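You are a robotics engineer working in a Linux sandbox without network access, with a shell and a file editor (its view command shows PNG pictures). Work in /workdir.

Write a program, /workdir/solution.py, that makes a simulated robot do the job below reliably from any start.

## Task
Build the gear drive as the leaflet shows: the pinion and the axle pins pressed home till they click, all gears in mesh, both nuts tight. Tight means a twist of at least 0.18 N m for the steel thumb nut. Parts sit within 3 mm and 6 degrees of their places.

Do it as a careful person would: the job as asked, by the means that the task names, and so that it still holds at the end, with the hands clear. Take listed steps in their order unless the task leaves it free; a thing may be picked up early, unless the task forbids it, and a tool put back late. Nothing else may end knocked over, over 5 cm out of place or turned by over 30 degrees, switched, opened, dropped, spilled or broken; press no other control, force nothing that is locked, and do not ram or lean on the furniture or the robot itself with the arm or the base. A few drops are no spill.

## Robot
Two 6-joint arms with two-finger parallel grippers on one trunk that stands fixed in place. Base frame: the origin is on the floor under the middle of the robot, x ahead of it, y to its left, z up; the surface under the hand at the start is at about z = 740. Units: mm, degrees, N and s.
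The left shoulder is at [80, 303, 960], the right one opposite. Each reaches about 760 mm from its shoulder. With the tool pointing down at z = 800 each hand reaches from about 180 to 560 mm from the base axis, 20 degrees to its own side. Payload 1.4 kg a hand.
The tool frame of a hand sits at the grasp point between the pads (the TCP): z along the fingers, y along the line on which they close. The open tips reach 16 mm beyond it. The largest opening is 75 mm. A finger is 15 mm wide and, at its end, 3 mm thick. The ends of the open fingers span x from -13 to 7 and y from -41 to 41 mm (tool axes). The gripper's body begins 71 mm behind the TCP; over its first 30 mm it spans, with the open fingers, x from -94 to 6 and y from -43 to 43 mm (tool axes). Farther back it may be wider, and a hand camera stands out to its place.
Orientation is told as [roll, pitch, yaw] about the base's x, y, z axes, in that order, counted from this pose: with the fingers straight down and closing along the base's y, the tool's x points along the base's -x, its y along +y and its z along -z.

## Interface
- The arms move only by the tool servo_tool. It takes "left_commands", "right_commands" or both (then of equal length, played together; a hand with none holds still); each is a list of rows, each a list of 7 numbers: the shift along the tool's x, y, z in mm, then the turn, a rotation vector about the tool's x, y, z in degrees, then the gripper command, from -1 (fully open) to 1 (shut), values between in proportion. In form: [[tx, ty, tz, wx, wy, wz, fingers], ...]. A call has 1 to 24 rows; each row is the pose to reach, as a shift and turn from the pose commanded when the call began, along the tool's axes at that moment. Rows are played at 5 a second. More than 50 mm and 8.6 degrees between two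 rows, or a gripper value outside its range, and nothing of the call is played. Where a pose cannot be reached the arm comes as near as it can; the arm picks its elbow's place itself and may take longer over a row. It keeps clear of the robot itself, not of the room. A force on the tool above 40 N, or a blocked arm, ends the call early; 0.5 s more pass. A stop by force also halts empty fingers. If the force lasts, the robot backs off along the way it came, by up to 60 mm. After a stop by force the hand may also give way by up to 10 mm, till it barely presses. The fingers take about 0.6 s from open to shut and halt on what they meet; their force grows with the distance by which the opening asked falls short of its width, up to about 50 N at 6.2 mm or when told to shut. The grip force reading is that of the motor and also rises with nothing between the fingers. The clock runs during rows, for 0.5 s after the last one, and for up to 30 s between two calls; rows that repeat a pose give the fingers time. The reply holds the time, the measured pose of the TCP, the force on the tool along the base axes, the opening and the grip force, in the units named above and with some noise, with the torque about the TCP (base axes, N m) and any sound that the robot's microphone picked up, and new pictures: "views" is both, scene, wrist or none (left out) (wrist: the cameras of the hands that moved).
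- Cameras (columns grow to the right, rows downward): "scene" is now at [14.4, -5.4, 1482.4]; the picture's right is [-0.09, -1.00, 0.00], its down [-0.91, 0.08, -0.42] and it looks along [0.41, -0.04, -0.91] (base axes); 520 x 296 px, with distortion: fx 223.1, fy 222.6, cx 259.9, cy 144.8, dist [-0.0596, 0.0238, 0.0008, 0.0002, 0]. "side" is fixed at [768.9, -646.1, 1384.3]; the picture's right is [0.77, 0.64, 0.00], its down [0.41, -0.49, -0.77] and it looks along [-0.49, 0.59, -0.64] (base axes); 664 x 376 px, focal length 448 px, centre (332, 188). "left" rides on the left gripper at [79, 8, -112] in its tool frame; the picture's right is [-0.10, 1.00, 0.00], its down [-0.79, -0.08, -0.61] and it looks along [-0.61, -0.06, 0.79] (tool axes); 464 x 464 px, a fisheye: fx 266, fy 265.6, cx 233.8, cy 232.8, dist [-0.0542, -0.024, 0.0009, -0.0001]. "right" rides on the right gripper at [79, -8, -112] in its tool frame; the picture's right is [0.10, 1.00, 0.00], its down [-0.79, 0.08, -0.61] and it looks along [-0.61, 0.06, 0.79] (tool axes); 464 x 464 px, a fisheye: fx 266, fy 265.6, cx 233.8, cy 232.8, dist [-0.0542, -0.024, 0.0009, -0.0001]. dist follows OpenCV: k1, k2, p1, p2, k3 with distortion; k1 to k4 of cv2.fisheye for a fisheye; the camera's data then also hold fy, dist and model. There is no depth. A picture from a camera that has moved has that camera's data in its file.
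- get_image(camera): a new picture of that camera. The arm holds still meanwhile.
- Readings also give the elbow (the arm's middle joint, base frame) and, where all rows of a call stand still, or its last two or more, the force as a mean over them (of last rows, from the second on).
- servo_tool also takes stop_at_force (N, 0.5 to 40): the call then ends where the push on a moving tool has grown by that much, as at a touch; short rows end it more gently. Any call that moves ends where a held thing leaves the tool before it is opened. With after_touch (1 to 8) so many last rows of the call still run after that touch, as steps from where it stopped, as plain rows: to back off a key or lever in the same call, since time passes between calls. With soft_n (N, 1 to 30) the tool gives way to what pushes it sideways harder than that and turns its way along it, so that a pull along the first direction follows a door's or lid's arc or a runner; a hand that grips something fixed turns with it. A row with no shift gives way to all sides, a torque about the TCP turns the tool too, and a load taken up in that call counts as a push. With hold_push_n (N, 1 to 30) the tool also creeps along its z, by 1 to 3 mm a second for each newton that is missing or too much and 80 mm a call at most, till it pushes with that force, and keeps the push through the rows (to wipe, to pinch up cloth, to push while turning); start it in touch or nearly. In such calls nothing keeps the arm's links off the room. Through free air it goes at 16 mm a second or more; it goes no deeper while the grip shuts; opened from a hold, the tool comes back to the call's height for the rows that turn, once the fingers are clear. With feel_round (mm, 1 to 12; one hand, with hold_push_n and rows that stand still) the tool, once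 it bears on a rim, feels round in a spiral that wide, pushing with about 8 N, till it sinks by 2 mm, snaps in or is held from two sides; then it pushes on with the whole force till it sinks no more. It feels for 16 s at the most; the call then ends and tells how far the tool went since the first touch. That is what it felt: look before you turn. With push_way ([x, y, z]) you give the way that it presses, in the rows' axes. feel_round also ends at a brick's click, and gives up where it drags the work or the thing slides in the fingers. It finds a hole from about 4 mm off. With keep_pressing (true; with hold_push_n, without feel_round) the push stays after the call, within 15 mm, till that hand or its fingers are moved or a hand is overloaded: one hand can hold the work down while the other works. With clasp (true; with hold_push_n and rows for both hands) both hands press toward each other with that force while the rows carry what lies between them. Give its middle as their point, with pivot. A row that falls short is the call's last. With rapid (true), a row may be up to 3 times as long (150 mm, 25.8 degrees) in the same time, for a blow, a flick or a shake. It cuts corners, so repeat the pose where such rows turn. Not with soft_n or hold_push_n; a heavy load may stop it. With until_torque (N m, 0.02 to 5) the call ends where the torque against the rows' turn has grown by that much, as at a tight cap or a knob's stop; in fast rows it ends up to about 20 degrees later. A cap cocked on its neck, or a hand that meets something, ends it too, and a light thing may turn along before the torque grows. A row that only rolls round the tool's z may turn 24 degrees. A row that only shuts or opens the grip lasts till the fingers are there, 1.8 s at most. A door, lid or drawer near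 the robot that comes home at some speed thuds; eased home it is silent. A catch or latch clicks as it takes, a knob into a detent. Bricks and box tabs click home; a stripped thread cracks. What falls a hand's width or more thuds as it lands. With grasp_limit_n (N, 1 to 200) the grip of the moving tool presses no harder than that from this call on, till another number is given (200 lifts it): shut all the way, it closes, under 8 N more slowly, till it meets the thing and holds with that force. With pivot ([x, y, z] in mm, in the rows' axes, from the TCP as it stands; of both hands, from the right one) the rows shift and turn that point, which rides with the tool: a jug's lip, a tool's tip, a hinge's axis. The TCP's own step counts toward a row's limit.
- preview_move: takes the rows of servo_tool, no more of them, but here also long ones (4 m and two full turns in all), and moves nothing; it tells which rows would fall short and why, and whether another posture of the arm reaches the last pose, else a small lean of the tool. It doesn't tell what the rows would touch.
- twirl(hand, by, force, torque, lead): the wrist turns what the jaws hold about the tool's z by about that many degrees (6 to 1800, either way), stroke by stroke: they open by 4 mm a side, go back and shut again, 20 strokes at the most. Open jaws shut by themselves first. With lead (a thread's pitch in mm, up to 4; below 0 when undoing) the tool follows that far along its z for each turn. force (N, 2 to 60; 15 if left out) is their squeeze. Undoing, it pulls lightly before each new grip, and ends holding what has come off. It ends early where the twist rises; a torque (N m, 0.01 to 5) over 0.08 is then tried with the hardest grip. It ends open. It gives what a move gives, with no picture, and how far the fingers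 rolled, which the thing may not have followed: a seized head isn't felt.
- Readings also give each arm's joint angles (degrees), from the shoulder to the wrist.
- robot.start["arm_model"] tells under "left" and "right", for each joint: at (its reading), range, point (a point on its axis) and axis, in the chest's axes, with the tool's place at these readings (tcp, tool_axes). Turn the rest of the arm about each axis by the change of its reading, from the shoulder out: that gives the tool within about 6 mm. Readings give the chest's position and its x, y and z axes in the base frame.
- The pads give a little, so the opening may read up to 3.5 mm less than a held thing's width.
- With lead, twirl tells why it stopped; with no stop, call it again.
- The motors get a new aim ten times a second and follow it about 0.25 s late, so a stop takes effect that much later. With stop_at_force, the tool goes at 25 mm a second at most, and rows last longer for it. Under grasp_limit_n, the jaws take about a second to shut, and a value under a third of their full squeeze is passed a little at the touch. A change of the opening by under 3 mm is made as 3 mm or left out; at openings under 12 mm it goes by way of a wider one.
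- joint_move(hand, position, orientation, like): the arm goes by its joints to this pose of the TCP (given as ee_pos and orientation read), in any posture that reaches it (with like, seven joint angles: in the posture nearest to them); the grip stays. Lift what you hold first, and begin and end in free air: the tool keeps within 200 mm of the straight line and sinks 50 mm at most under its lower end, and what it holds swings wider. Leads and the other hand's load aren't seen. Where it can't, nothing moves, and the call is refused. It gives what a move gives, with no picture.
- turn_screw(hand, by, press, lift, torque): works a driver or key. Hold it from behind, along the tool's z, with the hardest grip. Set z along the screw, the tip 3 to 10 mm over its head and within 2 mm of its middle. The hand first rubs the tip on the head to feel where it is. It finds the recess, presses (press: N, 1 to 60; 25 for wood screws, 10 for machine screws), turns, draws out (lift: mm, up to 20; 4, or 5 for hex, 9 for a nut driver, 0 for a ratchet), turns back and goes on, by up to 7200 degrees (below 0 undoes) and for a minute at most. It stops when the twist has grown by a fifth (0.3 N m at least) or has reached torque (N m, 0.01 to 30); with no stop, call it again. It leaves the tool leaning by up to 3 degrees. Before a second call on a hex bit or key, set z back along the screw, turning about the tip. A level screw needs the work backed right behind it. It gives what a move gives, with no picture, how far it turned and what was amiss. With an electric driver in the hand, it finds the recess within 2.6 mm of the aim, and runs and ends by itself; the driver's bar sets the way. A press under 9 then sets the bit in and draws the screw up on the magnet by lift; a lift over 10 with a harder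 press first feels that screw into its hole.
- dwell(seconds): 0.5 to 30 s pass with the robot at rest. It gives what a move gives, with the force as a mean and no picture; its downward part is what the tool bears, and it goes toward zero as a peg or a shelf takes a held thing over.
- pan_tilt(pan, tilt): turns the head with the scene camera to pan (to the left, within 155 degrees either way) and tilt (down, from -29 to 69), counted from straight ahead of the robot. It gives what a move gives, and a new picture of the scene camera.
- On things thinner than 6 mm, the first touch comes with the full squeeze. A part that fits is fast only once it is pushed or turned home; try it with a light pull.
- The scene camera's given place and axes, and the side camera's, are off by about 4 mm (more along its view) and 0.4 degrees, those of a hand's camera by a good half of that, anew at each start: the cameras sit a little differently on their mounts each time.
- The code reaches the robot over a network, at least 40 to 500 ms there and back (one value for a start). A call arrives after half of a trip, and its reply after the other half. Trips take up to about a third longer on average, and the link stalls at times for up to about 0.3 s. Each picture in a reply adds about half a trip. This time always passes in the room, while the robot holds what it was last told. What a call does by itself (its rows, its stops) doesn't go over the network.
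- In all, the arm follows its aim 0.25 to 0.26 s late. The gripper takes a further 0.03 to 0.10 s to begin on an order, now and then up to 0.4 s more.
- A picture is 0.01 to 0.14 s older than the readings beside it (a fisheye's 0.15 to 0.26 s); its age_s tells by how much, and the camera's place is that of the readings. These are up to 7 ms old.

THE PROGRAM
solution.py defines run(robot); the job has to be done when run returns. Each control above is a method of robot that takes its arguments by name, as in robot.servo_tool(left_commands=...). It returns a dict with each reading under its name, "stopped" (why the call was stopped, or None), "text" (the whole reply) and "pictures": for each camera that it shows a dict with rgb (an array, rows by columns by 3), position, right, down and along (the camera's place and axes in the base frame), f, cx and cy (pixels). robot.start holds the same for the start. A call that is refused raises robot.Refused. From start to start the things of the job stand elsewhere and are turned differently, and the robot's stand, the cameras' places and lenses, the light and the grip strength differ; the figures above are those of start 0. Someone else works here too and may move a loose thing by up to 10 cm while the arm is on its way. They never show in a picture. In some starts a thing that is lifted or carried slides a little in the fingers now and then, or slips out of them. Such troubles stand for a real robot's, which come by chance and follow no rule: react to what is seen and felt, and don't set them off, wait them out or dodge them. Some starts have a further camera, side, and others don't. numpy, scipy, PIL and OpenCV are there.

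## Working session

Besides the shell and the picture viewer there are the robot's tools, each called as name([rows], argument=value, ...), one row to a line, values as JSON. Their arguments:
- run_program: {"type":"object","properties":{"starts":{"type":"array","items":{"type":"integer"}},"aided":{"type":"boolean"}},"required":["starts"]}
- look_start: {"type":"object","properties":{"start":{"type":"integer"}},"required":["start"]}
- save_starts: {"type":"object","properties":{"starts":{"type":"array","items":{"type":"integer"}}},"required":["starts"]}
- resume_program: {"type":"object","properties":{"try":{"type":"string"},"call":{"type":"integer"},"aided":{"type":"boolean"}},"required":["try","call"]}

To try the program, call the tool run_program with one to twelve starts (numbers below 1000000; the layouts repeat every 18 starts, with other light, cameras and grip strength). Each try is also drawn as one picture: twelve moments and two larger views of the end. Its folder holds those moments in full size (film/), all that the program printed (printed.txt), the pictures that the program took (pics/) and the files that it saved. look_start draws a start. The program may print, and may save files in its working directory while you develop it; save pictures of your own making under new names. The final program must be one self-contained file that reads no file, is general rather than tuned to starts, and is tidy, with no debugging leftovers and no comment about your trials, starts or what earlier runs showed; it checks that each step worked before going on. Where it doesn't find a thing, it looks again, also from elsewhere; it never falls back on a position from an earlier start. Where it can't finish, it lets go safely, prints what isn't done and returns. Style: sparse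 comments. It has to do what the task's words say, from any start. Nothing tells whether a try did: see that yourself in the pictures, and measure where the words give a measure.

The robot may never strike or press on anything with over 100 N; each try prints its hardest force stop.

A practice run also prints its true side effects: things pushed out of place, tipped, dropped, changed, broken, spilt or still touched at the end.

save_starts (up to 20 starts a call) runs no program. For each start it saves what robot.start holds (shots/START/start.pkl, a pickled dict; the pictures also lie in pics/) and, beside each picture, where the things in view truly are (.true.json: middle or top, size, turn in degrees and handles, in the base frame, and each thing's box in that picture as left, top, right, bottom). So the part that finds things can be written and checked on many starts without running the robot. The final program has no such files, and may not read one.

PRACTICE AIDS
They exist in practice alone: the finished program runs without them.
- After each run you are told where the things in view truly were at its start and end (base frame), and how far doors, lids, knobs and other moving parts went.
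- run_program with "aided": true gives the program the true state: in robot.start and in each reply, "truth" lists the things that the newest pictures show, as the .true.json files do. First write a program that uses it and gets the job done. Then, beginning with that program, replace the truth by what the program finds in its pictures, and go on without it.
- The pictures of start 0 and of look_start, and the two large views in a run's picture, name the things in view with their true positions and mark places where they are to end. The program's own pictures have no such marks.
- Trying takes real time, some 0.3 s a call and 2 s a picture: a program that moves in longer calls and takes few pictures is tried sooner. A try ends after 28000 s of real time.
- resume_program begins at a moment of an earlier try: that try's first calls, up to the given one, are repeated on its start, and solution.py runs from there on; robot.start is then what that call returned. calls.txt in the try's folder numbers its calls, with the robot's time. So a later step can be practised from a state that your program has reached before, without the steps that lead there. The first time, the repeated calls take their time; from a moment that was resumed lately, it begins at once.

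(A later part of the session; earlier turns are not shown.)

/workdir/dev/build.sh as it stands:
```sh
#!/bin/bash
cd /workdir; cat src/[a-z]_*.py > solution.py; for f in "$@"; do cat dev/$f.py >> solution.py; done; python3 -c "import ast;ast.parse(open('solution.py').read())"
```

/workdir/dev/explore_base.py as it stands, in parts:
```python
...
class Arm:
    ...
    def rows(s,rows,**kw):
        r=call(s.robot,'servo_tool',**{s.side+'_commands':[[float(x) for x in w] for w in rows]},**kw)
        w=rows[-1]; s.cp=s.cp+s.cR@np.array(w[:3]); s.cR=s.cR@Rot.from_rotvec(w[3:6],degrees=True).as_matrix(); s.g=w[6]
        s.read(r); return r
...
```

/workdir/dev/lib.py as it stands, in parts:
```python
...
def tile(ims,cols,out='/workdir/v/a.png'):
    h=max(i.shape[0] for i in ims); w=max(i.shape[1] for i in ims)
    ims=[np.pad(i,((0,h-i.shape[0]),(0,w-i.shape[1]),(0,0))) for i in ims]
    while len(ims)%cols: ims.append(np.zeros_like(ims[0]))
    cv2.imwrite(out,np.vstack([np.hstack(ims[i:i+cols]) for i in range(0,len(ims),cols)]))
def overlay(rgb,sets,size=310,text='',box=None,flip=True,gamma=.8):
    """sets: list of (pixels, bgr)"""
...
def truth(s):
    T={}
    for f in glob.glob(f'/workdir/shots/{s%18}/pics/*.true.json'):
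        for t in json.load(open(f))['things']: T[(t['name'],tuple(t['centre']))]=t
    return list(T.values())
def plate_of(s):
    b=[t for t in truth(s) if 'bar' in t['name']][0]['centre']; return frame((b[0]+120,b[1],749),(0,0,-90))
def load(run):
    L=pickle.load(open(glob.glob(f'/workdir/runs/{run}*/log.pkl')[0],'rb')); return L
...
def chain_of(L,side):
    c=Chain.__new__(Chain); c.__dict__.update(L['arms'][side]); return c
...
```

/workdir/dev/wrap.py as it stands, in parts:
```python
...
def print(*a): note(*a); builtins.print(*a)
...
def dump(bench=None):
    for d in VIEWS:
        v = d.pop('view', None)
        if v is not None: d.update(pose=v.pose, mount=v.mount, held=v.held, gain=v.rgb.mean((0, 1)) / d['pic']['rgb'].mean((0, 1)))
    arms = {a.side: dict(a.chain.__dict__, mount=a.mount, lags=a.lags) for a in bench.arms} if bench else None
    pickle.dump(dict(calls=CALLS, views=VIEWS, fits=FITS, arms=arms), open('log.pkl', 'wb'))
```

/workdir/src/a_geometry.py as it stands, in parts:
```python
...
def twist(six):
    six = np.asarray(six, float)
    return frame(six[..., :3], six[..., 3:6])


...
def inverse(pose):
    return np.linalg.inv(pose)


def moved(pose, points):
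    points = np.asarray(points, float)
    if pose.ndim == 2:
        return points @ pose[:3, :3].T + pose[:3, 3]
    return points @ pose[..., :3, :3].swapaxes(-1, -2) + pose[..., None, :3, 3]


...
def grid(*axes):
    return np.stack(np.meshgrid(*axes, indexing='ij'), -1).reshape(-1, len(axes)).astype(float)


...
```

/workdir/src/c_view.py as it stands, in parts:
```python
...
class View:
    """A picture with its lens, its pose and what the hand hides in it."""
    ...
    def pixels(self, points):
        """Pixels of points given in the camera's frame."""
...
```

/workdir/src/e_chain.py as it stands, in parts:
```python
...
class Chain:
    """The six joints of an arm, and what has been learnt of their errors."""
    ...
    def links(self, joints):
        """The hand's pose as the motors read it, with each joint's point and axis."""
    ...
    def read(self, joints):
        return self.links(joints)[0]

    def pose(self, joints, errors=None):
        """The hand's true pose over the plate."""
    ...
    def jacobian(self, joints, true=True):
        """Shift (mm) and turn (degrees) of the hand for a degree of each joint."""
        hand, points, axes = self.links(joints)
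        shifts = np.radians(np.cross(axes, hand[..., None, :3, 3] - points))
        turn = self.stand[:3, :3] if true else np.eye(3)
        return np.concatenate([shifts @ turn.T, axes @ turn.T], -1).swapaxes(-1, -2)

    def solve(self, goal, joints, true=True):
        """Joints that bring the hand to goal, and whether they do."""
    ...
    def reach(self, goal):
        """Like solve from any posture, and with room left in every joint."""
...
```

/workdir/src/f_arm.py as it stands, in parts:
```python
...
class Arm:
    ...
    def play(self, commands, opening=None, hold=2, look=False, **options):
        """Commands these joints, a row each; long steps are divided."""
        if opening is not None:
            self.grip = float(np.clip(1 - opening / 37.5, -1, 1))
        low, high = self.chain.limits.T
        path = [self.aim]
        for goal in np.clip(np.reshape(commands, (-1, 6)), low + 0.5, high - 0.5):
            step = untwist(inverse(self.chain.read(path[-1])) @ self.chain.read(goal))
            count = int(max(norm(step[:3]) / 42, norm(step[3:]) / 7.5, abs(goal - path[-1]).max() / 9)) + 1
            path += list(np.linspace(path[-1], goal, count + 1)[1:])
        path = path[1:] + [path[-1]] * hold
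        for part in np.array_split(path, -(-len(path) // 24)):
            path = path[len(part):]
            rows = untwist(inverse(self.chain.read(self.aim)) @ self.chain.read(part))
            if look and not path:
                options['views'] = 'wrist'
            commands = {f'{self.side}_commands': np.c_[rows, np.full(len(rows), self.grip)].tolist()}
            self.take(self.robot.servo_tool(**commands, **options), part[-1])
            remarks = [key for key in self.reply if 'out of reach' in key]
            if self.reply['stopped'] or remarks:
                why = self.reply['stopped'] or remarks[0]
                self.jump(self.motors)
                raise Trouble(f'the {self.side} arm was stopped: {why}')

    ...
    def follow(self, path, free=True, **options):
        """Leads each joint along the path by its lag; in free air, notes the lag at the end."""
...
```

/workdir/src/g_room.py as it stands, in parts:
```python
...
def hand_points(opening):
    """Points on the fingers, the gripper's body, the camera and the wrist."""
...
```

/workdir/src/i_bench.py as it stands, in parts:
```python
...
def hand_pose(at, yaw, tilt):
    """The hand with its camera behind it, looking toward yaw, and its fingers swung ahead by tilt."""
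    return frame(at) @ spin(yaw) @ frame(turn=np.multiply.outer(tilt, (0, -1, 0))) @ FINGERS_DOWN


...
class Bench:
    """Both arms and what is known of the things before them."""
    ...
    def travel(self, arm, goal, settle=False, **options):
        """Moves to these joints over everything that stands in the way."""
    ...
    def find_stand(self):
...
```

View /workdir/v/a.png

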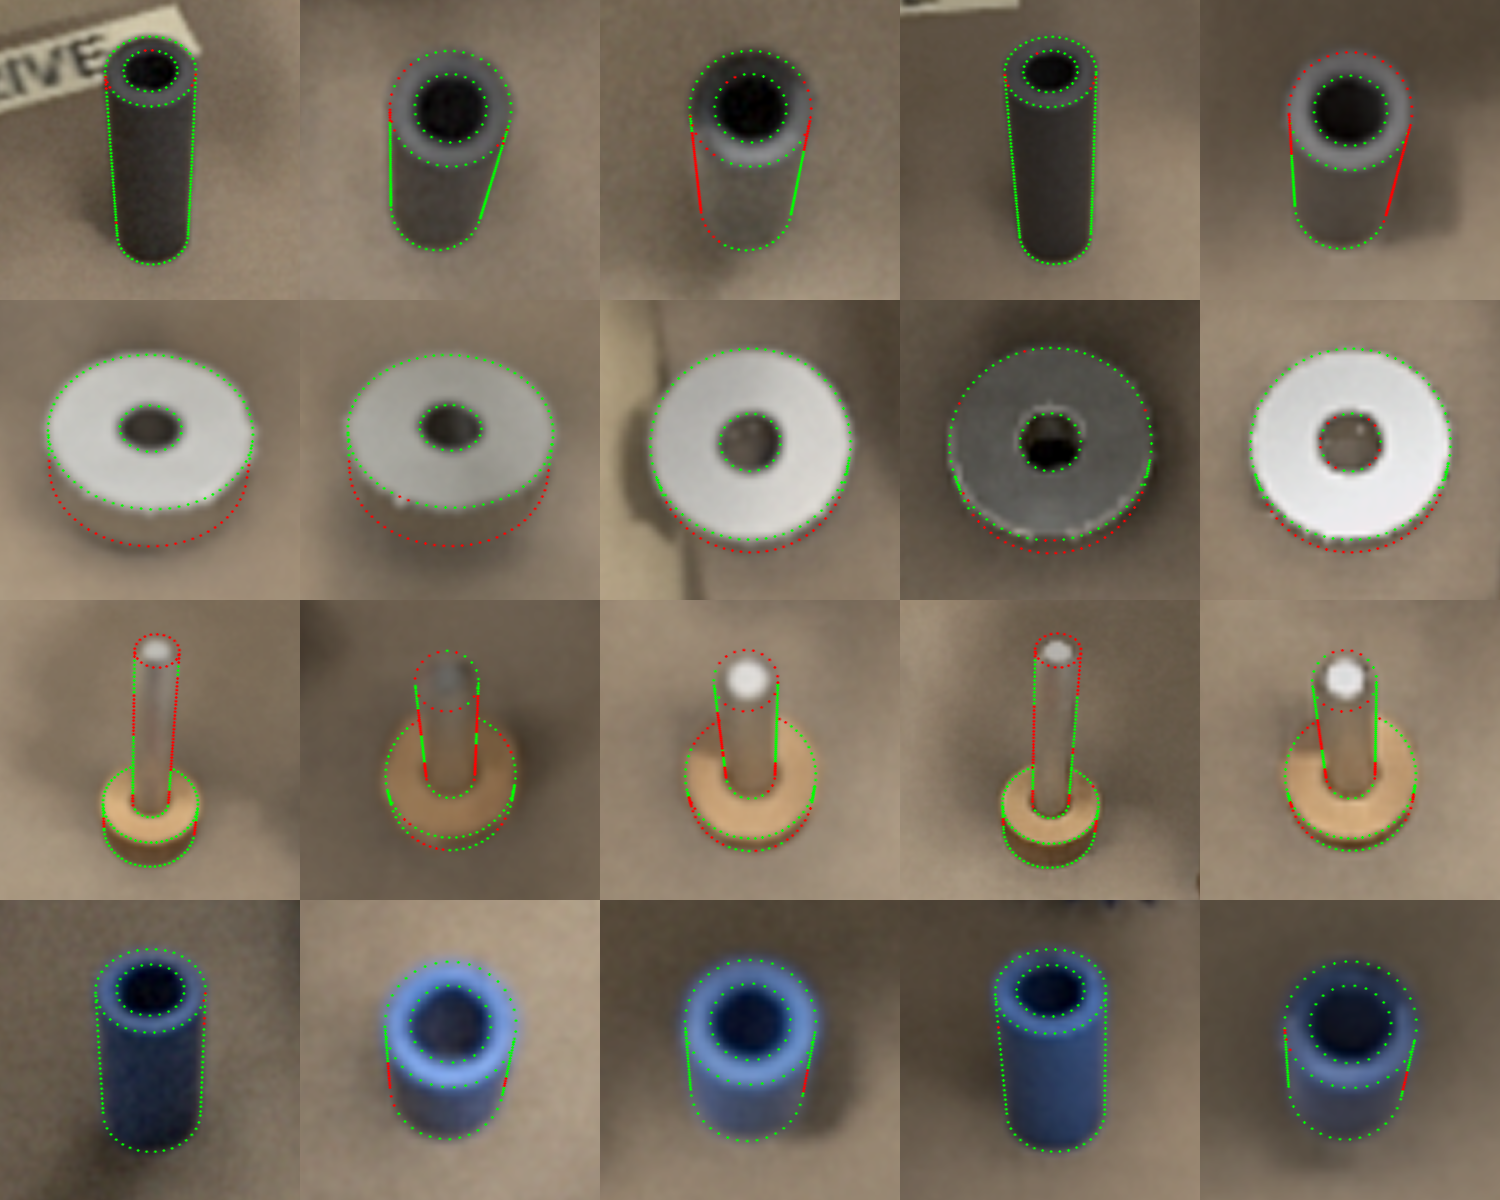

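```bash
cd /workdir && cat > /tmp/a.py <<'E'
exec(open('/workdir/dev/lib.py').read())
L=load('010_start0'); pics=pickle.load(open('/workdir/runs/010_start0/hand.pkl','rb')); cr,cl=chain_of(L,'right'),chain_of(L,'left'); ims=[]
for r,p in pics:
    qr=np.array(r['right_joint angles'])[cr.turning]; ql=np.array(r['left_joint angles'])[cl.turning]
    v=View(p); cam=cl.pose(ql)@cl.mount; M=inverse(cam)@cr.pose(qr); px=v.pixels(moved(M,hand_points(75)))
    ims.append(overlay(v.rgb,[(px,(0,255,0))],size=700,gamma=.55))
tile(ims,2)
# stiffness
for side in('left','right'):
    D=[];T=[]
    for run in('012_start0','012_start4','012_start9'):
        L=load(run); c=chain_of(L,side); calls={n:r for n,_,_,r in L['calls']}
        for d in L['views']:
            if d['side']!=side: continue
            r=calls[d['call']]; q=d['joints']; J=c.jacobian(q,False); F=np.array(r.get(side+'_mean force',r[side+'_ft_force'])); M=np.array(r[side+'_torque'])
            T.append(np.degrees(J[:3]).T@F/1000+J[3:].T@M); D.append(d['aim']-np.array(r[side+'_joint angles'])[c.turning])
    D=np.radians(D);T=np.array(T); print(side,[ (np.polyfit(D[:,i],T[:,i],1).round(2).tolist(),np.corrcoef(D[:,i],T[:,i])[0,1].round(2)) for i in range(6)]); print(c.limits.T)
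E
python3 /tmp/a.py; grep -v "fit v" runs/012_start0/log.txt | cut -c1-150 | head -24
```

```text
left [([-11.72, -0.0], np.float64(-0.53)), ([-0.94, -0.17], np.float64(-0.06)), ([-18.69, -0.0], np.float64(-0.7)), ([16.14, 0.15], np.float64(0.53)), ([1.5, -0.01], np.float64(0.3)), ([-2.2, -0.0], np.float64(-0.48))]
[[-148.  -88.    2.  -88.    2. -118.]
 [ 173.  118.  175.   88.  178.  118.]]
right [([-10.92, -0.02], np.float64(-0.48)), ([-0.1, -0.14], np.float64(-0.01)), ([-31.3, 0.1], np.float64(-0.74)), ([17.23, 0.16], np.float64(0.44)), ([0.68, 0.0], np.float64(0.16)), ([-1.55, 0.0], np.float64(-0.31))]
[[-148.  -88.    2.  -88.    2. -118.]
 [ 173.  118.  175.   88.  178.  118.]]
left 54.4 [ 0.2   7.69  1.37  1.07  0.32  0.23 -0.52  0.19  0.09  0.62 -0.89 -3.78  0.    0.07  0.07  0.53  0.53 -0.   -0.3   0.2  -1.73 -0.17  0.02  
yellow gear [60. 15.] [-2.16 -2.55 -0.63  0.06 -0.39 -0.12] [0.45 1.17 0.74 0.93 0.85 0.66]
yellow gear [300. -15.] [ 1.66  0.78 -0.6  -0.48 -0.08  0.05] [0.55 1.28 0.66 0.93 0.95 0.66]
yellow gear [165. -15.] [-0.33 -0.2  -0.71  0.23  0.09  0.02] [0.55 1.36 0.54 0.93 0.95 0.68]
orange spacer [45. 45.] [-2.29  1.04 -1.25 -0.21 -0.01 -0.18] [0.57 1.39 0.74 0.93 0.88 0.68]
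orange spacer [90. 45.] [-1.81 -0.48 -1.75  0.34  0.09  0.12] [0.59 1.5  0.76 0.93 1.03 0.77]
orange spacer [15. 45.] [ 5.88 -1.06  2.77 -0.09  0.37 -0.29] [0.59 1.49 0.52 0.93 1.03 0.77]
orange gear [45. 15.] [ 2.89  0.81  2.26  0.12  0.93 -0.11] [0.59 1.25 0.6  0.93 0.86 0.77]
orange gear [195. -15.] [-2.4   0.81  1.36 -0.41  0.21 -0.56] [0.59 1.01 0.58 0.93 0.86 0.88]
orange gear [120. -15.] [ 0.77  0.36  1.14 -0.23 -0.26 -0.01] [0.51 1.08 0.4  0.93 0.75 0.88]
blue spacer [15. 15.] [ 0.3   0.62 -0.95  0.09  0.18  0.04] [0.56 1.09 0.49 0.93 0.77 0.88]
blue spacer [150. -15.] [ 1.16 -0.04  0.94  0.01  0.14  0.08] [0.56 1.03 0.48 0.93 0.77 0.83]
blue spacer [ 75. -15.] [-0.97 -2.38 -1.9   0.08 -0.52  0.09] [0.46 1.1  0.62 0.93 0.72 0.83]
blue gear [45. 15.] [ 4.99 -1.1   2.08 -0.13  0.28  0.56] [0.46 1.34 0.38 0.93 0.65 0.83]
blue gear [285. -15.] [ 1.01 -0.06 -0.94 -0.15 -0.25 -0.05] [0.53 1.39 0.42 0.93 0.77 0.83]
blue gear [150. -15.] [ 0.02 -0.78  1.66 -0.09 -0.11 -0.41] [0.53 1.17 0.66 0.93 0.77 0.64]
black sleeve [75. 15.] [-0.98  0.29 -1.01  0.19  0.28 -0.12] [0.53 1.05 0.9  0.93 0.86 0.64]
black sleeve [315. -15.] [-0.31 -0.49  0.75 -0.28  0.06 -0.11] [0.53 1.14 0.66 0.93 0.88 0.64]
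black sleeve [180. -15.] [ 1.08 -0.5  -0.87  0.22  0.19  0.15] [0.53 1.19 0.65 0.93 0.88 0.66]
black sleeve [30. 15.] [ 1.62 -0.97  1.02 -0.26  0.78 -0.14] [0.37 1.02 0.7  0.93 0.65 0.66]
black sleeve [165. -15.] [-0.47  2.34  1.77 -0.14 -0.23  0.23] [0.37 1.05 0.5  0.93 0.65 0.68]
black sleeve [285.   0.] [ 0.23 -0.35 -0.42  0.3  -0.13 -0.08] [0.4  0.98 0.63 0.93 0.65 0.68]
bridge bar [ 75. -15.] [-0.37  0.6  -4.74  0.47 -0.32  0.1 ] [0.49 1.22 0.42 0.93 0.65 0.76]
bridge bar [285.  45.] [-1.83  0.62 -1.39 -0.1   0.55  0.39] [0.49 1.46 0.27 0.93 0.65 0.76]
```

View /workdir/v/a.png

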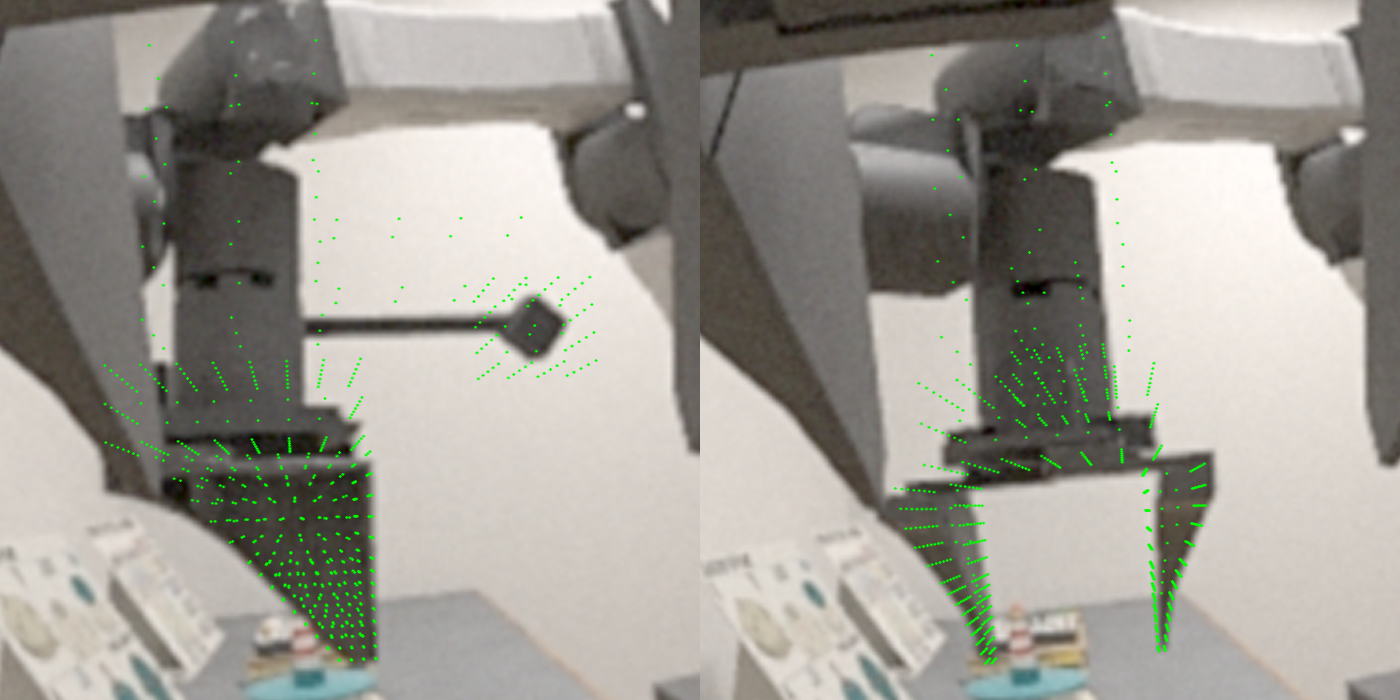

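```bash
cd /workdir && cat > /tmp/a.py <<'E'
exec(open('/workdir/dev/lib.py').read())
import matplotlib; matplotlib.use('Agg'); import matplotlib.pyplot as plt
fig,ax=plt.subplots(2,6,figsize=(18,7))
for ri,run in enumerate(('012_start0','012_start4','012_start9')):
    L=load(run)
    for side,mk in(('left','o'),('right','x')):
        c=chain_of(L,side); calls={n:(kw,r) for n,_,kw,r in L['calls']}; R=[]
        for d in L['views']:
            if d['side']!=side or 'target' not in d: continue
            kw,r=calls[d['call']]; q=d['joints']; rows=np.array(kw[side+'_commands']); P=c.read(d['aim'])@inverse(twist(rows[-1]))@twist(rows[-6:]); Q=c.solve(P,d['aim'],False)[0]
            hand,points,axes=c.links(q); middles=(points+np.vstack([points[1:],hand[:3,3]]))/2; beyond=np.triu(np.ones((6,6)))*LINK_WEIGHTS; loads=(np.cross(UP,beyond@middles-beyond.sum(1)[:,None]*points)*axes).sum(-1)
            R.append((d['aim']-q,Q[3]-Q[0],loads))
        R=np.array(R)
        for j in range(6):
            ax[0,j].plot(R[:,1,j],R[:,0,j],mk,color='rgb'[ri],ms=4); ax[1,j].plot(R[:,2,j],R[:,0,j],mk,color='rgb'[ri],ms=4); ax[0,j].set_title(f'j{j+1} lag vs last move'); ax[1,j].set_title('vs load')
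plt.tight_layout(); plt.savefig('/workdir/v/a.png',dpi=85)
E
python3 /tmp/a.py
```

```text
Traceback (most recent call last):
  File "/tmp/a.py", line 2, in <module>
    import matplotlib; matplotlib.use('Agg'); import matplotlib.pyplot as plt
    ^^^^^^^^^^^^^^^^^
ModuleNotFoundError: No module named 'matplotlib'
```

View /workdir/v/a.png

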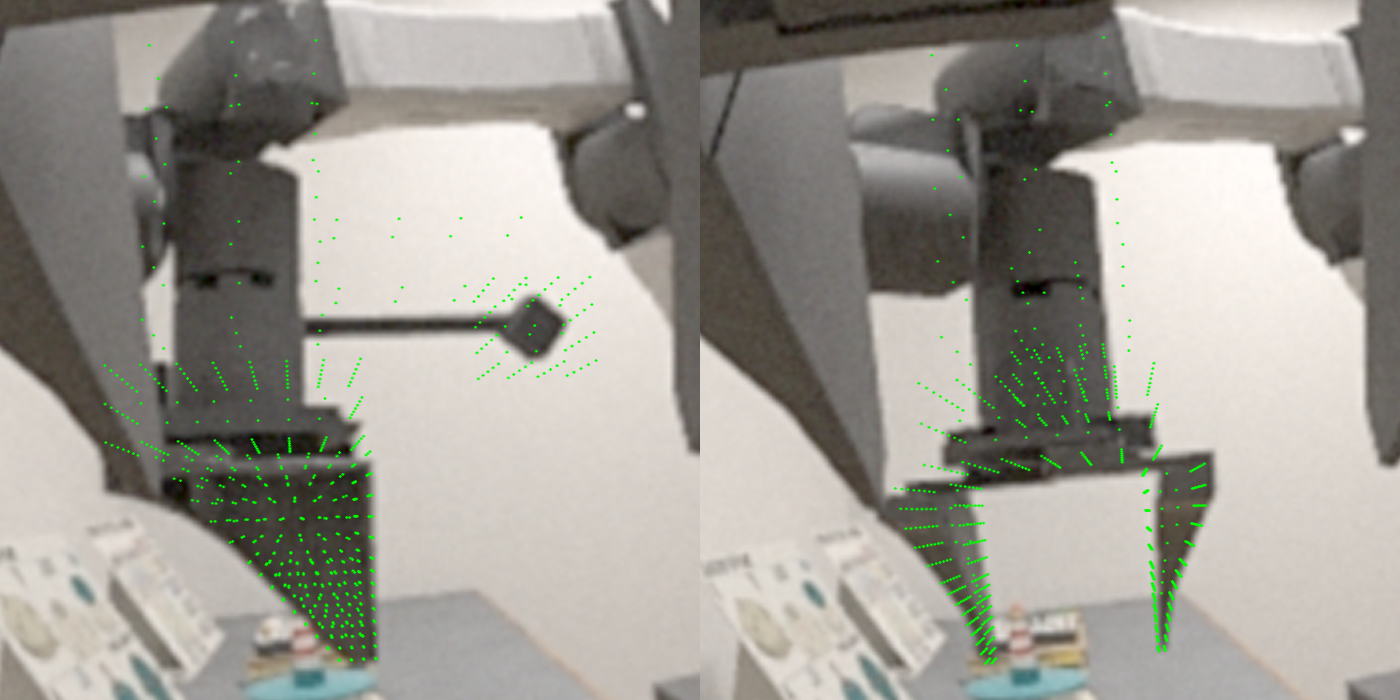

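```bash
cd /workdir && cat >> dev/lib.py <<'E'
def plot(sets,title='',size=(260,260),line=False):
    """sets: (x,y,bgr)"""
    im=np.full((size[1],size[0],3),255,np.uint8); X=np.concatenate([s[0] for s in sets]); Y=np.concatenate([s[1] for s in sets]); lo=np.array([X.min(),Y.min()]); hi=np.array([X.max(),Y.max()])+1e-6
    for x,y,c in sets:
        P=((np.c_[x,y]-lo)/(hi-lo)*(size[0]-50,40-size[1])+(42,size[1]-20)).astype(np.int32)
        for p in P: cv2.circle(im,tuple(p.tolist()),2,c,-1,cv2.LINE_AA)
        if line: cv2.polylines(im,[P],False,c,1,cv2.LINE_AA)
    for t,p in((title,(60,12)),(f'{hi[1]:.2f}',(0,22)),(f'{(hi[1]+lo[1])/2:.2f}',(0,size[1]//2)),(f'{lo[1]:.2f}',(0,size[1]-20)),(f'{lo[0]:.2f}',(35,size[1]-4)),(f'{hi[0]:.2f}',(size[0]-42,size[1]-4))): cv2.putText(im,t,p,0,.4,(0,0,0),1,cv2.LINE_AA)
    return cv2.rectangle(im,(0,0),(size[0]-1,size[1]-1),(150,150,150))
COL=[(0,0,220),(0,150,0),(220,0,0),(0,160,220),(160,0,160),(160,160,0),(0,0,0),(120,120,120)]
E
python3 - <<'E'
s=open('/tmp/a.py').read()
s=s.replace("import matplotlib; matplotlib.use('Agg'); import matplotlib.pyplot as plt\nfig,ax=plt.subplots(2,6,figsize=(18,7))","A=[]")
s=s[:s.index("        for j in range(6):")]+"""        A.append(R)
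tile([plot([(R[:,k,j],R[:,0,j],COL[i]) for i,R in enumerate(A)],f'j{j+1} lag vs '+('','last move','load')[k],(260,330)) for k in(1,2) for j in range(6)],6)
"""
exec(s)
E
```

```text
(no output)
```

View /workdir/v/a.png

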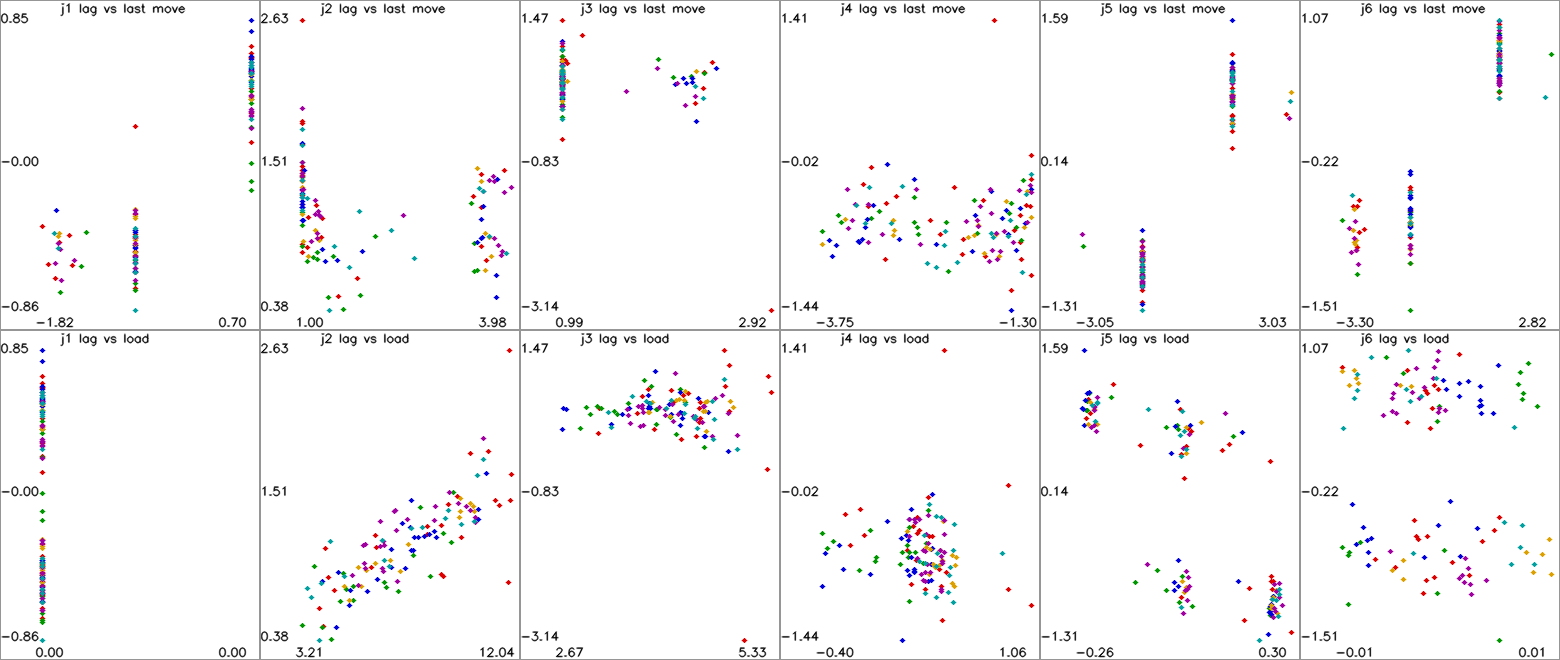

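```bash
cd /workdir && cat > dev/x4.py <<'E'
def run(robot):
    robot = Spy(robot); b = Bench(robot); out = []
    try:
        b.find_stand(); arm = b.arms[1]; rng = np.random.default_rng(int(robot.start['right_ee_pos'][0] * 10))
        profiles = dict(cur=[1, 1, .66, .33, 0], step=[1, 1, 1, 0], big=[2.5, 2.5, 1.7, .8, 0], bigstep=[2.5, 2.5, 2.5, 0], expo=[2, 2, 1, .5, .25, .1, 0], slow=[1, 1, .85, .7, .55, .4, .25, .1, 0], dither=None)
        for at, yaw, tilt in (((0, 0, 150), 90, 5), ((-70, 0, 150), 110, 25), ((110, 0, 150), 60, 10)):
            q0, ok = arm.chain.reach(hand_pose(at, yaw, tilt)); b.travel(arm, q0)
            for rep in range(6):
                for name, p in profiles.items():
                    q = q0 + rng.uniform(-.4, .4, 6) + (0 if rep < 4 else rng.uniform(-3, 3, 6)); ways = np.array([1, 1, 1, -1, 1, 1.])
                    if p: arm.follow(q - np.outer(p, ways * RUN_UP), free=False, hold=1)
                    else: arm.play([q + (-1) ** k * arm.lags[1] * a for k, a in enumerate(np.linspace(2.6, .6, 11))] + [q], hold=1)
                    e = arm.joints - q; arm.play([arm.motors], hold=2)
                    out.append((at, name, rep, q, e, arm.joints - q, arm.chain.jacobian(q)))
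    finally: pickle.dump(out, open('out.pkl', 'wb'))
E
dev/build.sh wrap x4
```

```text
(no output)
```

run_program(starts=[2,7])

```text
start 2: the program crashed; ended at 179 s after 83 calls; force stops 1, the hardest at 40 N; side effects: none; picture: runs/013_start2/film.png
truly, at the start (base frame, mm): red gear motor middle [340.0, -252.0, 767.0], turned -57.0 degrees; yellow spacer middle [379.0, 417.0, 755.0], turned 106.0 degrees; yellow gear middle [529.0, 362.0, 765.0], turned 76.0 degrees; orange spacer middle [476.0, 273.0, 759.0], turned 70.0 degrees; orange gear middle [586.0, 133.0, 761.0], turned 142.0 degrees; blue spacer middle [353.0, 19.0, 763.0], turned -65.0 degrees; blue gear middle [562.0, -37.0, 757.0], turned -49.0 degrees; black sleeve middle [357.0, 190.0, 779.0], turned -127.0 degrees; black sleeve middle [414.0, 405.0, 779.0], turned -92.0 degrees; bridge bar middle [320.0, 40.0, 764.0], turned -90.0 degrees; white pinion middle [437.0, -342.0, 758.0], turned -105.0 degrees; axle pin middle [440.0, -160.0, 783.0], turned -90.0 degrees; axle pin middle [440.0, -210.0, 783.0], turned -90.0 degrees; axle pin middle [440.0, -260.0, 783.0], turned -90.0 degrees; steel thumb nut middle [499.0, -374.0, 755.0], turned -29.0 degrees; steel thumb nut middle [339.0, -121.0, 755.0], turned -62.0 degrees
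truly, at the end (base frame, mm): red gear motor middle [340.0, -252.0, 767.0], turned -57.0 degrees; yellow spacer middle [379.0, 417.0, 755.0], turned 106.0 degrees; yellow gear middle [529.0, 362.0, 765.0], turned 76.0 degrees; orange spacer middle [476.0, 273.0, 759.0], turned 70.0 degrees; orange gear middle [586.0, 133.0, 761.0], turned 142.0 degrees; blue spacer middle [353.0, 19.0, 763.0], turned -65.0 degrees; blue gear middle [562.0, -37.0, 757.0], turned -49.0 degrees; black sleeve middle [357.0, 190.0, 779.0], turned -127.0 degrees; black sleeve middle [414.0, 405.0, 779.0], turned -92.0 degrees; bridge bar middle [320.0, 40.0, 764.0], turned -90.0 degrees; white pinion middle [437.0, -342.0, 758.0], turned -105.0 degrees; axle pin middle [440.0, -160.0, 783.0], turned -90.0 degrees; axle pin middle [440.0, -210.0, 783.0], turned -90.0 degrees; axle pin middle [440.0, -260.0, 783.0], turned -90.0 degrees; steel thumb nut middle [499.0, -374.0, 755.0], turned -29.0 degrees; steel thumb nut middle [339.0, -121.0, 755.0], turned -62.0 degrees
Traceback (most recent call last):
  File "solution.py", line 1002, in run
    if p: arm.follow(q - np.outer(p, ways * RUN_UP), free=False, hold=1)
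          ~~~~~~~~~~^^^^^^^^^^^^^^^^^^^^^^^^^^^^^^^^^^^^^^^^^^^^^^^^^^^^
  File "solution.py", line 642, in follow
    self.play(commands, **options)
    ~~~~~~~~~^^^^^^^^^^^^^^^^^^^^^
  File "solution.py", line 627, in play
    raise Trouble(f'the {self.side} arm was stopped: {why}')
<run_path>.Trouble: the right arm was stopped: stopped in row 6 (right hand): the force on the tool passed its limit at 40 N (the readings are from after the stop); the commanded pose is now the measured one

start 7: the program ran to its end; ended at 484 s after 258 calls; force stops 0; side effects: none; picture: runs/013_start7/film.png
truly, at the start (base frame, mm): red gear motor middle [549.0, -70.0, 767.0], turned -139.0 degrees; yellow gear middle [550.0, 354.0, 765.0], turned 133.0 degrees; orange spacer middle [554.0, 82.0, 759.0], turned 122.0 degrees; orange gear middle [613.0, 151.0, 761.0], turned -164.0 degrees; blue spacer middle [519.0, 109.0, 763.0], turned -66.0 degrees; blue gear middle [517.0, 187.0, 757.0], turned -57.0 degrees; black sleeve middle [550.0, 1.0, 779.0], turned 72.0 degrees; black sleeve middle [328.0, 333.0, 779.0], turned -148.0 degrees; bridge bar middle [320.0, -10.0, 764.0], turned -90.0 degrees; white pinion middle [387.0, -383.0, 758.0], turned 172.0 degrees; axle pin middle [440.0, -210.0, 783.0], turned -90.0 degrees; axle pin middle [440.0, -260.0, 783.0], turned -90.0 degrees; axle pin middle [440.0, -310.0, 783.0], turned -90.0 degrees; steel thumb nut middle [575.0, -309.0, 755.0], turned -173.0 degrees; steel thumb nut middle [504.0, -217.0, 755.0], turned -127.0 degrees; long plywood base middle [440.0, -10.0, 796.0], turned -90.0 degrees
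truly, at the end (base frame, mm): red gear motor middle [549.0, -70.0, 767.0], turned -139.0 degrees; yellow spacer middle [601.0, 275.0, 755.0], turned -121.0 degrees; yellow gear middle [550.0, 354.0, 765.0], turned 133.0 degrees; orange spacer middle [554.0, 82.0, 759.0], turned 122.0 degrees; orange gear middle [613.0, 151.0, 761.0], turned -164.0 degrees; blue spacer middle [519.0, 109.0, 763.0], turned -66.0 degrees; blue gear middle [517.0, 187.0, 757.0], turned -57.0 degrees; black sleeve middle [550.0, 1.0, 779.0], turned 72.0 degrees; black sleeve middle [328.0, 333.0, 779.0], turned -148.0 degrees; bridge bar middle [320.0, -10.0, 764.0], turned -90.0 degrees; white pinion middle [387.0, -383.0, 758.0], turned 172.0 degrees; axle pin middle [440.0, -210.0, 783.0], turned -90.0 degrees; axle pin middle [440.0, -260.0, 783.0], turned -90.0 degrees; axle pin middle [440.0, -310.0, 783.0], turned -90.0 degrees; steel thumb nut middle [575.0, -309.0, 755.0], turned -173.0 degrees; steel thumb nut middle [504.0, -217.0, 755.0], turned -127.0 degrees
```

```bash
cd /workdir && cat > /tmp/a.py <<'E'
exec(open('/workdir/dev/lib.py').read())
for s in (2,7):
    out=pickle.load(open(f'/workdir/runs/013_start{s}/out.pkl','rb'))
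    for at in dict.fromkeys(o[0] for o in out):
        print(s,at,[o[3] for o in out if o[0]==at][0])
        for name in dict.fromkeys(o[1] for o in out):
            O=[o for o in out if o[0]==at and o[1]==name]
            if len(O)<3: continue
            e=np.array([o[4] for o in O]); e2=np.array([o[5] for o in O]); x=e2@O[0][6][:3].T
            print(f'  {name:8s} sd',e2.std(0),'mean',e2.mean(0),'xyz sd',x.std(0),'late',abs(e2-e).max(0).round(1))
E
python3 /tmp/a.py; tail -4 runs/013_start2/calls.txt | cut -c1-260; tail -3 runs/013_start2/log.txt | cut -c1-250
```

```text
2 (0, 0, 150) [40.26 79.66 20.12 88.   92.99 38.9 ]
  cur      sd [0.2  1.77 1.65 1.23 0.43 0.29] mean [ 0.   -1.99  3.8  -5.24 -0.21  0.22] xyz sd [5.89 5.94 9.  ] late [0.4 1.5 3.1 1.6 0.2 0.4]
  step     sd [0.27 1.75 3.28 1.51 0.32 0.17] mean [ 0.25 -1.78  3.78 -5.35 -0.19  0.32] xyz sd [3.1  5.89 2.85] late [0.6 2.  4.2 2.  0.3 0.4]
  big      sd [0.23 1.04 2.52 1.31 0.25 0.23] mean [ 0.09 -1.79  2.96 -5.42 -0.15 -0.17] xyz sd [7.6  6.78 5.43] late [0.5 1.3 2.5 1.4 0.3 0.4]
  bigstep  sd [0.35 1.1  2.5  0.48 0.27 0.3 ] mean [ 0.15 -1.93  4.32 -5.3  -0.31 -0.19] xyz sd [6.06 4.11 2.68] late [0.3 1.3 2.8 1.3 0.2 0.4]
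  expo     sd [0.22 0.61 1.56 0.52 0.2  0.25] mean [ 0.09 -1.44  3.16 -5.44 -0.07  0.18] xyz sd [3.25 2.43 2.45] late [0.4 1.9 3.2 1.7 0.2 0.3]
  slow     sd [0.08 0.85 2.34 0.59 0.24 0.25] mean [-0.03 -0.82  3.01 -4.65 -0.23  0.25] xyz sd [4.04 5.46 2.27] late [0.3 1.4 3.1 1.2 0.5 0.2]
  dither   sd [0.18 1.05 3.08 0.83 0.29 0.22] mean [ 0.26 -1.49  2.6  -4.35 -0.32  0.35] xyz sd [5.94 8.88 3.36] late [0.4 0.3 2.1 0.6 0.5 0.4]
7 (0, 0, 150) [35.15 66.61 20.2  87.78 92.74 34.03]
  cur      sd [0.16 0.84 2.96 1.27 0.09 0.11] mean [-0.07 -0.31  2.18 -2.75  0.17  0.2 ] xyz sd [2.9  3.02 6.29] late [0.2 1.  2.5 0.9 0.2 0.2]
  step     sd [0.31 0.26 1.32 0.66 0.08 0.2 ] mean [ 0.01  0.53  0.82 -2.83  0.18  0.23] xyz sd [4.47 3.22 5.93] late [0.2 1.1 2.5 0.8 0.2 0.3]
  big      sd [0.24 0.93 1.96 0.8  0.11 0.17] mean [ 0.09 -0.37  4.3  -3.06  0.16  0.23] xyz sd [ 2.3   2.54 10.04] late [0.2 1.  3.  1.4 0.3 0.3]
  bigstep  sd [0.09 1.49 3.7  1.43 0.1  0.15] mean [ 0.22 -0.48  5.44 -3.99  0.13  0.19] xyz sd [3.03 5.14 4.68] late [0.1 0.5 3.9 1.6 0.2 0.5]
  expo     sd [0.09 0.79 2.4  0.7  0.18 0.2 ] mean [ 0.01 -0.36  5.4  -3.64  0.1   0.2 ] xyz sd [2.23 3.5  6.09] late [0.  0.5 3.7 1.7 0.1 0.2]
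  slow     sd [0.14 0.61 1.66 1.01 0.14 0.12] mean [-0.01 -0.27  2.59 -1.96  0.15  0.19] xyz sd [1.16 2.82 4.97] late [0.1 0.9 1.5 1.1 0.2 0.4]
  dither   sd [0.06 1.05 3.38 1.12 0.07 0.1 ] mean [ 0.04 -0.8   2.58 -2.67 -0.   -0.03] xyz sd [3.48 4.84 7.95] late [0.2 1.  3.9 1.5 0.1 0.1]
7 (-70, 0, 150) [44.58 48.45 53.17 54.05 99.63 22.29]
  cur      sd [0.12 0.25 0.51 0.3  0.14 0.12] mean [ 0.03 -0.31  0.38 -0.27  0.04  0.13] xyz sd [0.86 1.27 3.42] late [0.1 0.2 0.4 0.3 0.2 0.2]
  step     sd [0.17 0.49 1.33 0.71 0.09 0.1 ] mean [ 0.19 -0.03 -0.1   0.08  0.05  0.27] xyz sd [1.93 1.94 2.79] late [0.2 0.3 1.4 0.8 0.4 0.3]
  big      sd [0.16 0.23 0.67 0.48 0.13 0.18] mean [-0.02 -0.32  0.61 -0.41  0.06  0.12] xyz sd [1.49 0.99 1.93] late [0.1 0.3 0.7 0.4 0.2 0.3]
  bigstep  sd [0.17 0.38 0.81 0.38 0.14 0.1 ] mean [ 0.17  0.17  0.68 -0.36  0.09  0.24] xyz sd [1.02 1.9  2.6 ] late [0.2 0.1 0.9 0.7 0.3 0.3]
  expo     sd [0.15 0.17 0.62 0.21 0.12 0.16] mean [-0.08 -0.42  0.62 -0.58  0.05  0.19] xyz sd [1.02 1.8  2.9 ] late [0.1 0.1 0.1 0.2 0.2 0.1]
  slow     sd [0.08 0.21 0.33 0.25 0.17 0.13] mean [-0.1  -0.19  0.25 -0.44 -0.11  0.04] xyz sd [0.43 0.7  0.85] late [0.  0.1 0.2 0.3 0.2 0.1]
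  dither   sd [0.17 0.25 0.33 0.18 0.04 0.08] mean [-0.02  0.04  0.75 -0.16 -0.09 -0.04] xyz sd [1.62 1.5  3.44] late [0.1 0.1 0.3 0.2 0.1 0.1]
7 (110, 0, 150) [23.7  35.92 73.11 64.39 98.09 52.19]
  cur      sd [0.2  0.12 0.28 0.2  0.09 0.14] mean [-0.1   0.02 -0.23 -0.17  0.1   0.19] xyz sd [1.37 0.84 0.66] late [0.1 0.1 0.1 0.1 0.1 0.3]
  step     sd [0.23 0.39 0.4  0.3  0.07 0.29] mean [-0.21 -0.05  0.14 -0.39  0.09 -0.05] xyz sd [1.77 0.83 2.29] late [0.2 0.1 0.2 0.2 0.2 0.2]
  big      sd [0.15 0.18 0.24 0.22 0.08 0.1 ] mean [-0.02  0.12 -0.13 -0.27  0.04  0.15] xyz sd [1.22 0.89 1.24] late [0.1 0.  0.1 0.2 0.1 0.3]
  bigstep  sd [0.18 0.25 0.54 0.37 0.14 0.12] mean [ 0.1   0.12  0.56 -0.51  0.1   0.17] xyz sd [1.65 1.21 1.86] late [0.1 0.1 0.2 0.3 0.3 0.4]
  expo     sd [0.16 0.26 0.24 0.19 0.14 0.11] mean [-0.14 -0.03 -0.05 -0.35  0.06  0.04] xyz sd [1.27 0.53 1.05] late [0.1 0.2 0.1 0.1 0.2 0.2]
  slow     sd [0.09 0.15 0.19 0.06 0.11 0.11] mean [-0.13 -0.04  0.21 -0.43  0.1   0.07] xyz sd [0.99 0.69 1.1 ] late [0.2 0.2 0.1 0.1 0.1 0.4]
  dither   sd [0.14 0.26 0.11 0.13 0.03 0.1 ] mean [-0.08  0.14  0.03  0.34 -0.01 -0.08] xyz sd [1.02 0.57 1.72] late [0.1 0.1 0.1 0.1 0.1 0.1]
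80 174.2 s servo_tool
81 175.8 s servo_tool
82 178.1 s servo_tool
83 179.2 s joint_move
   [82] stops so far: 1, the hardest at 40 N
   [82] stopped in row 6 (right hand): the force on the tool passed its limit at 40 N (the readings are from after the stop); the commanded pose is now the measured one
   [83] stops so far: 1, the hardest at 40 N
```

```bash
cd /workdir && cat > /tmp/a.py <<'E'
exec(open('/workdir/dev/lib.py').read())
tilts=np.arange(-25,56,5)
def feas(chains,at,hs,yaws=np.arange(0,360,15)):
    res=[]
    for c in chains:
        o=grid(yaws,tilts); ok=np.ones(len(o),bool)
        for h in hs:
            P=hand_pose((at[0],at[1],h),o[:,0],o[:,1]); q,g=c.reach(P); ok&=g
        res.append(ok.reshape(len(yaws),-1))
    return res
rng=lambda ok:(f'{tilts[ok.any(0)].min()}' if ok.any() else '--')
for s in range(18):
    st=pickle.load(open(f'/workdir/shots/{s}/start.pkl','rb')); P=plate_of(s); chains=[Chain(st['arm_model'][k],np.array(st['chest position'])) for k in('left','right')]
    for c in chains: c.stand=inverse(P)
    line=f'{s:2d} {P[:2,3]} '
    for n,at,hs in(('studL',(-114,0),(92,115)),('studR',(114,0),(92,115)),('slvL',(-114,0),(135,)),('slvR',(114,0),(135,)),('pin',(-37,0),(75,125))):
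        r=feas(chains,at,hs); line+=f' {n} '+'/'.join(rng(x) for x in r)
        if 'stud' in n: line+='('+'/'.join(str(15*x[:,5].sum()) for x in r)+')'
    far=[]
    for t in truth(s):
        if 'base' in t['name'] or 'bar' in t['name']: continue
        c=moved(inverse(P),t['centre']); r=feas(chains,c,(20,60),np.arange(0,360,30)); m=min(tilts[x.any(0)].min() if x.any() else 99 for x in r)
        if m>=25: far.append(t['name'].split()[0][:3]+t['name'].split()[-1][:3]+str(m))
    print(line,' '.join(far))
E
time python3 /tmp/a.py
```

```text
 0 [ 340. -110.]  studL -25/-25(225/240) studR 35/-25(0/240) slvL -25/-25 slvR 35/-25 pin -25/-25 
 1 [490. -10.]  studL -25/30(150/0) studR 35/-25(0/210) slvL -25/35 slvR 35/-25 pin -25/-25 redmot40 blasle30 stenut30
 2 [440.  40.]  studL -25/30(240/0) studR -25/-25(0/225) slvL -25/35 slvR -25/-25 pin -25/-25 
 3 [440. -60.]  studL -25/-25(240/0) studR 35/-25(0/240) slvL -25/-25 slvR 35/-25 pin -25/-25 redmot25 blugea35 blasle25 whipin25
 4 [340.  40.]  studL -25/-25(240/0) studR -25/-25(180/240) slvL -25/-25 slvR -25/-25 pin -25/-25 
 5 [340.  40.]  studL -25/-25(240/0) studR -25/-25(180/240) slvL -25/-25 slvR -25/-25 pin -25/-25 
 6 [390. -10.]  studL -25/-25(225/15) studR -25/-25(0/240) slvL -25/-25 slvR -25/-25 pin -25/-25 
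 7 [440. -10.]  studL -25/-25(240/0) studR 25/-25(0/240) slvL -25/-25 slvR 30/-25 pin -25/-25 oragea25
 8 [490.  90.]  studL -25/50(225/0) studR -25/-25(0/30) slvL -25/50 slvR -25/-25 pin -25/35 redmot25 yelgea35 bluspa35 blugea25
 9 [390.  40.]  studL -25/25(240/0) studR -25/-25(75/240) slvL -25/25 slvR -25/-25 pin -25/-25 
10 [490. -60.]  studL -25/-25(60/0) studR 45/-25(0/225) slvL -25/25 slvR 45/-25 pin -25/-25 oragea40 blugea40 blasle40
11 [490.  40.]  studL -25/40(240/0) studR 25/-25(0/90) slvL -25/40 slvR 30/-25 pin -25/30 oraspa30 oragea30 stenut40
12 [490. -60.]  studL -25/-25(60/0) studR 45/-25(0/225) slvL -25/25 slvR 45/-25 pin -25/-25 redmot25 yelspa40 yelgea25 bluspa55
13 [440. -10.]  studL -25/-25(240/0) studR 25/-25(0/240) slvL -25/-25 slvR 30/-25 pin -25/-25 blasle25 stenut25
14 [440. -60.]  studL -25/-25(240/0) studR 35/-25(0/240) slvL -25/-25 slvR 35/-25 pin -25/-25 
15 [390. -10.]  studL -25/-25(225/15) studR -25/-25(0/240) slvL -25/-25 slvR -25/-25 pin -25/-25 
16 [490. -60.]  studL -25/-25(60/0) studR 45/-25(0/225) slvL -25/25 slvR 45/-25 pin -25/-25 yelspa30 oragea40 blugea35
17 [390. -60.]  studL -25/-25(240/105) studR 30/-25(0/240) slvL -25/-25 slvR 30/-25 pin -25/-25 
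real	1m25.978s
user	1m24.231s
sys	0m0.119s
```

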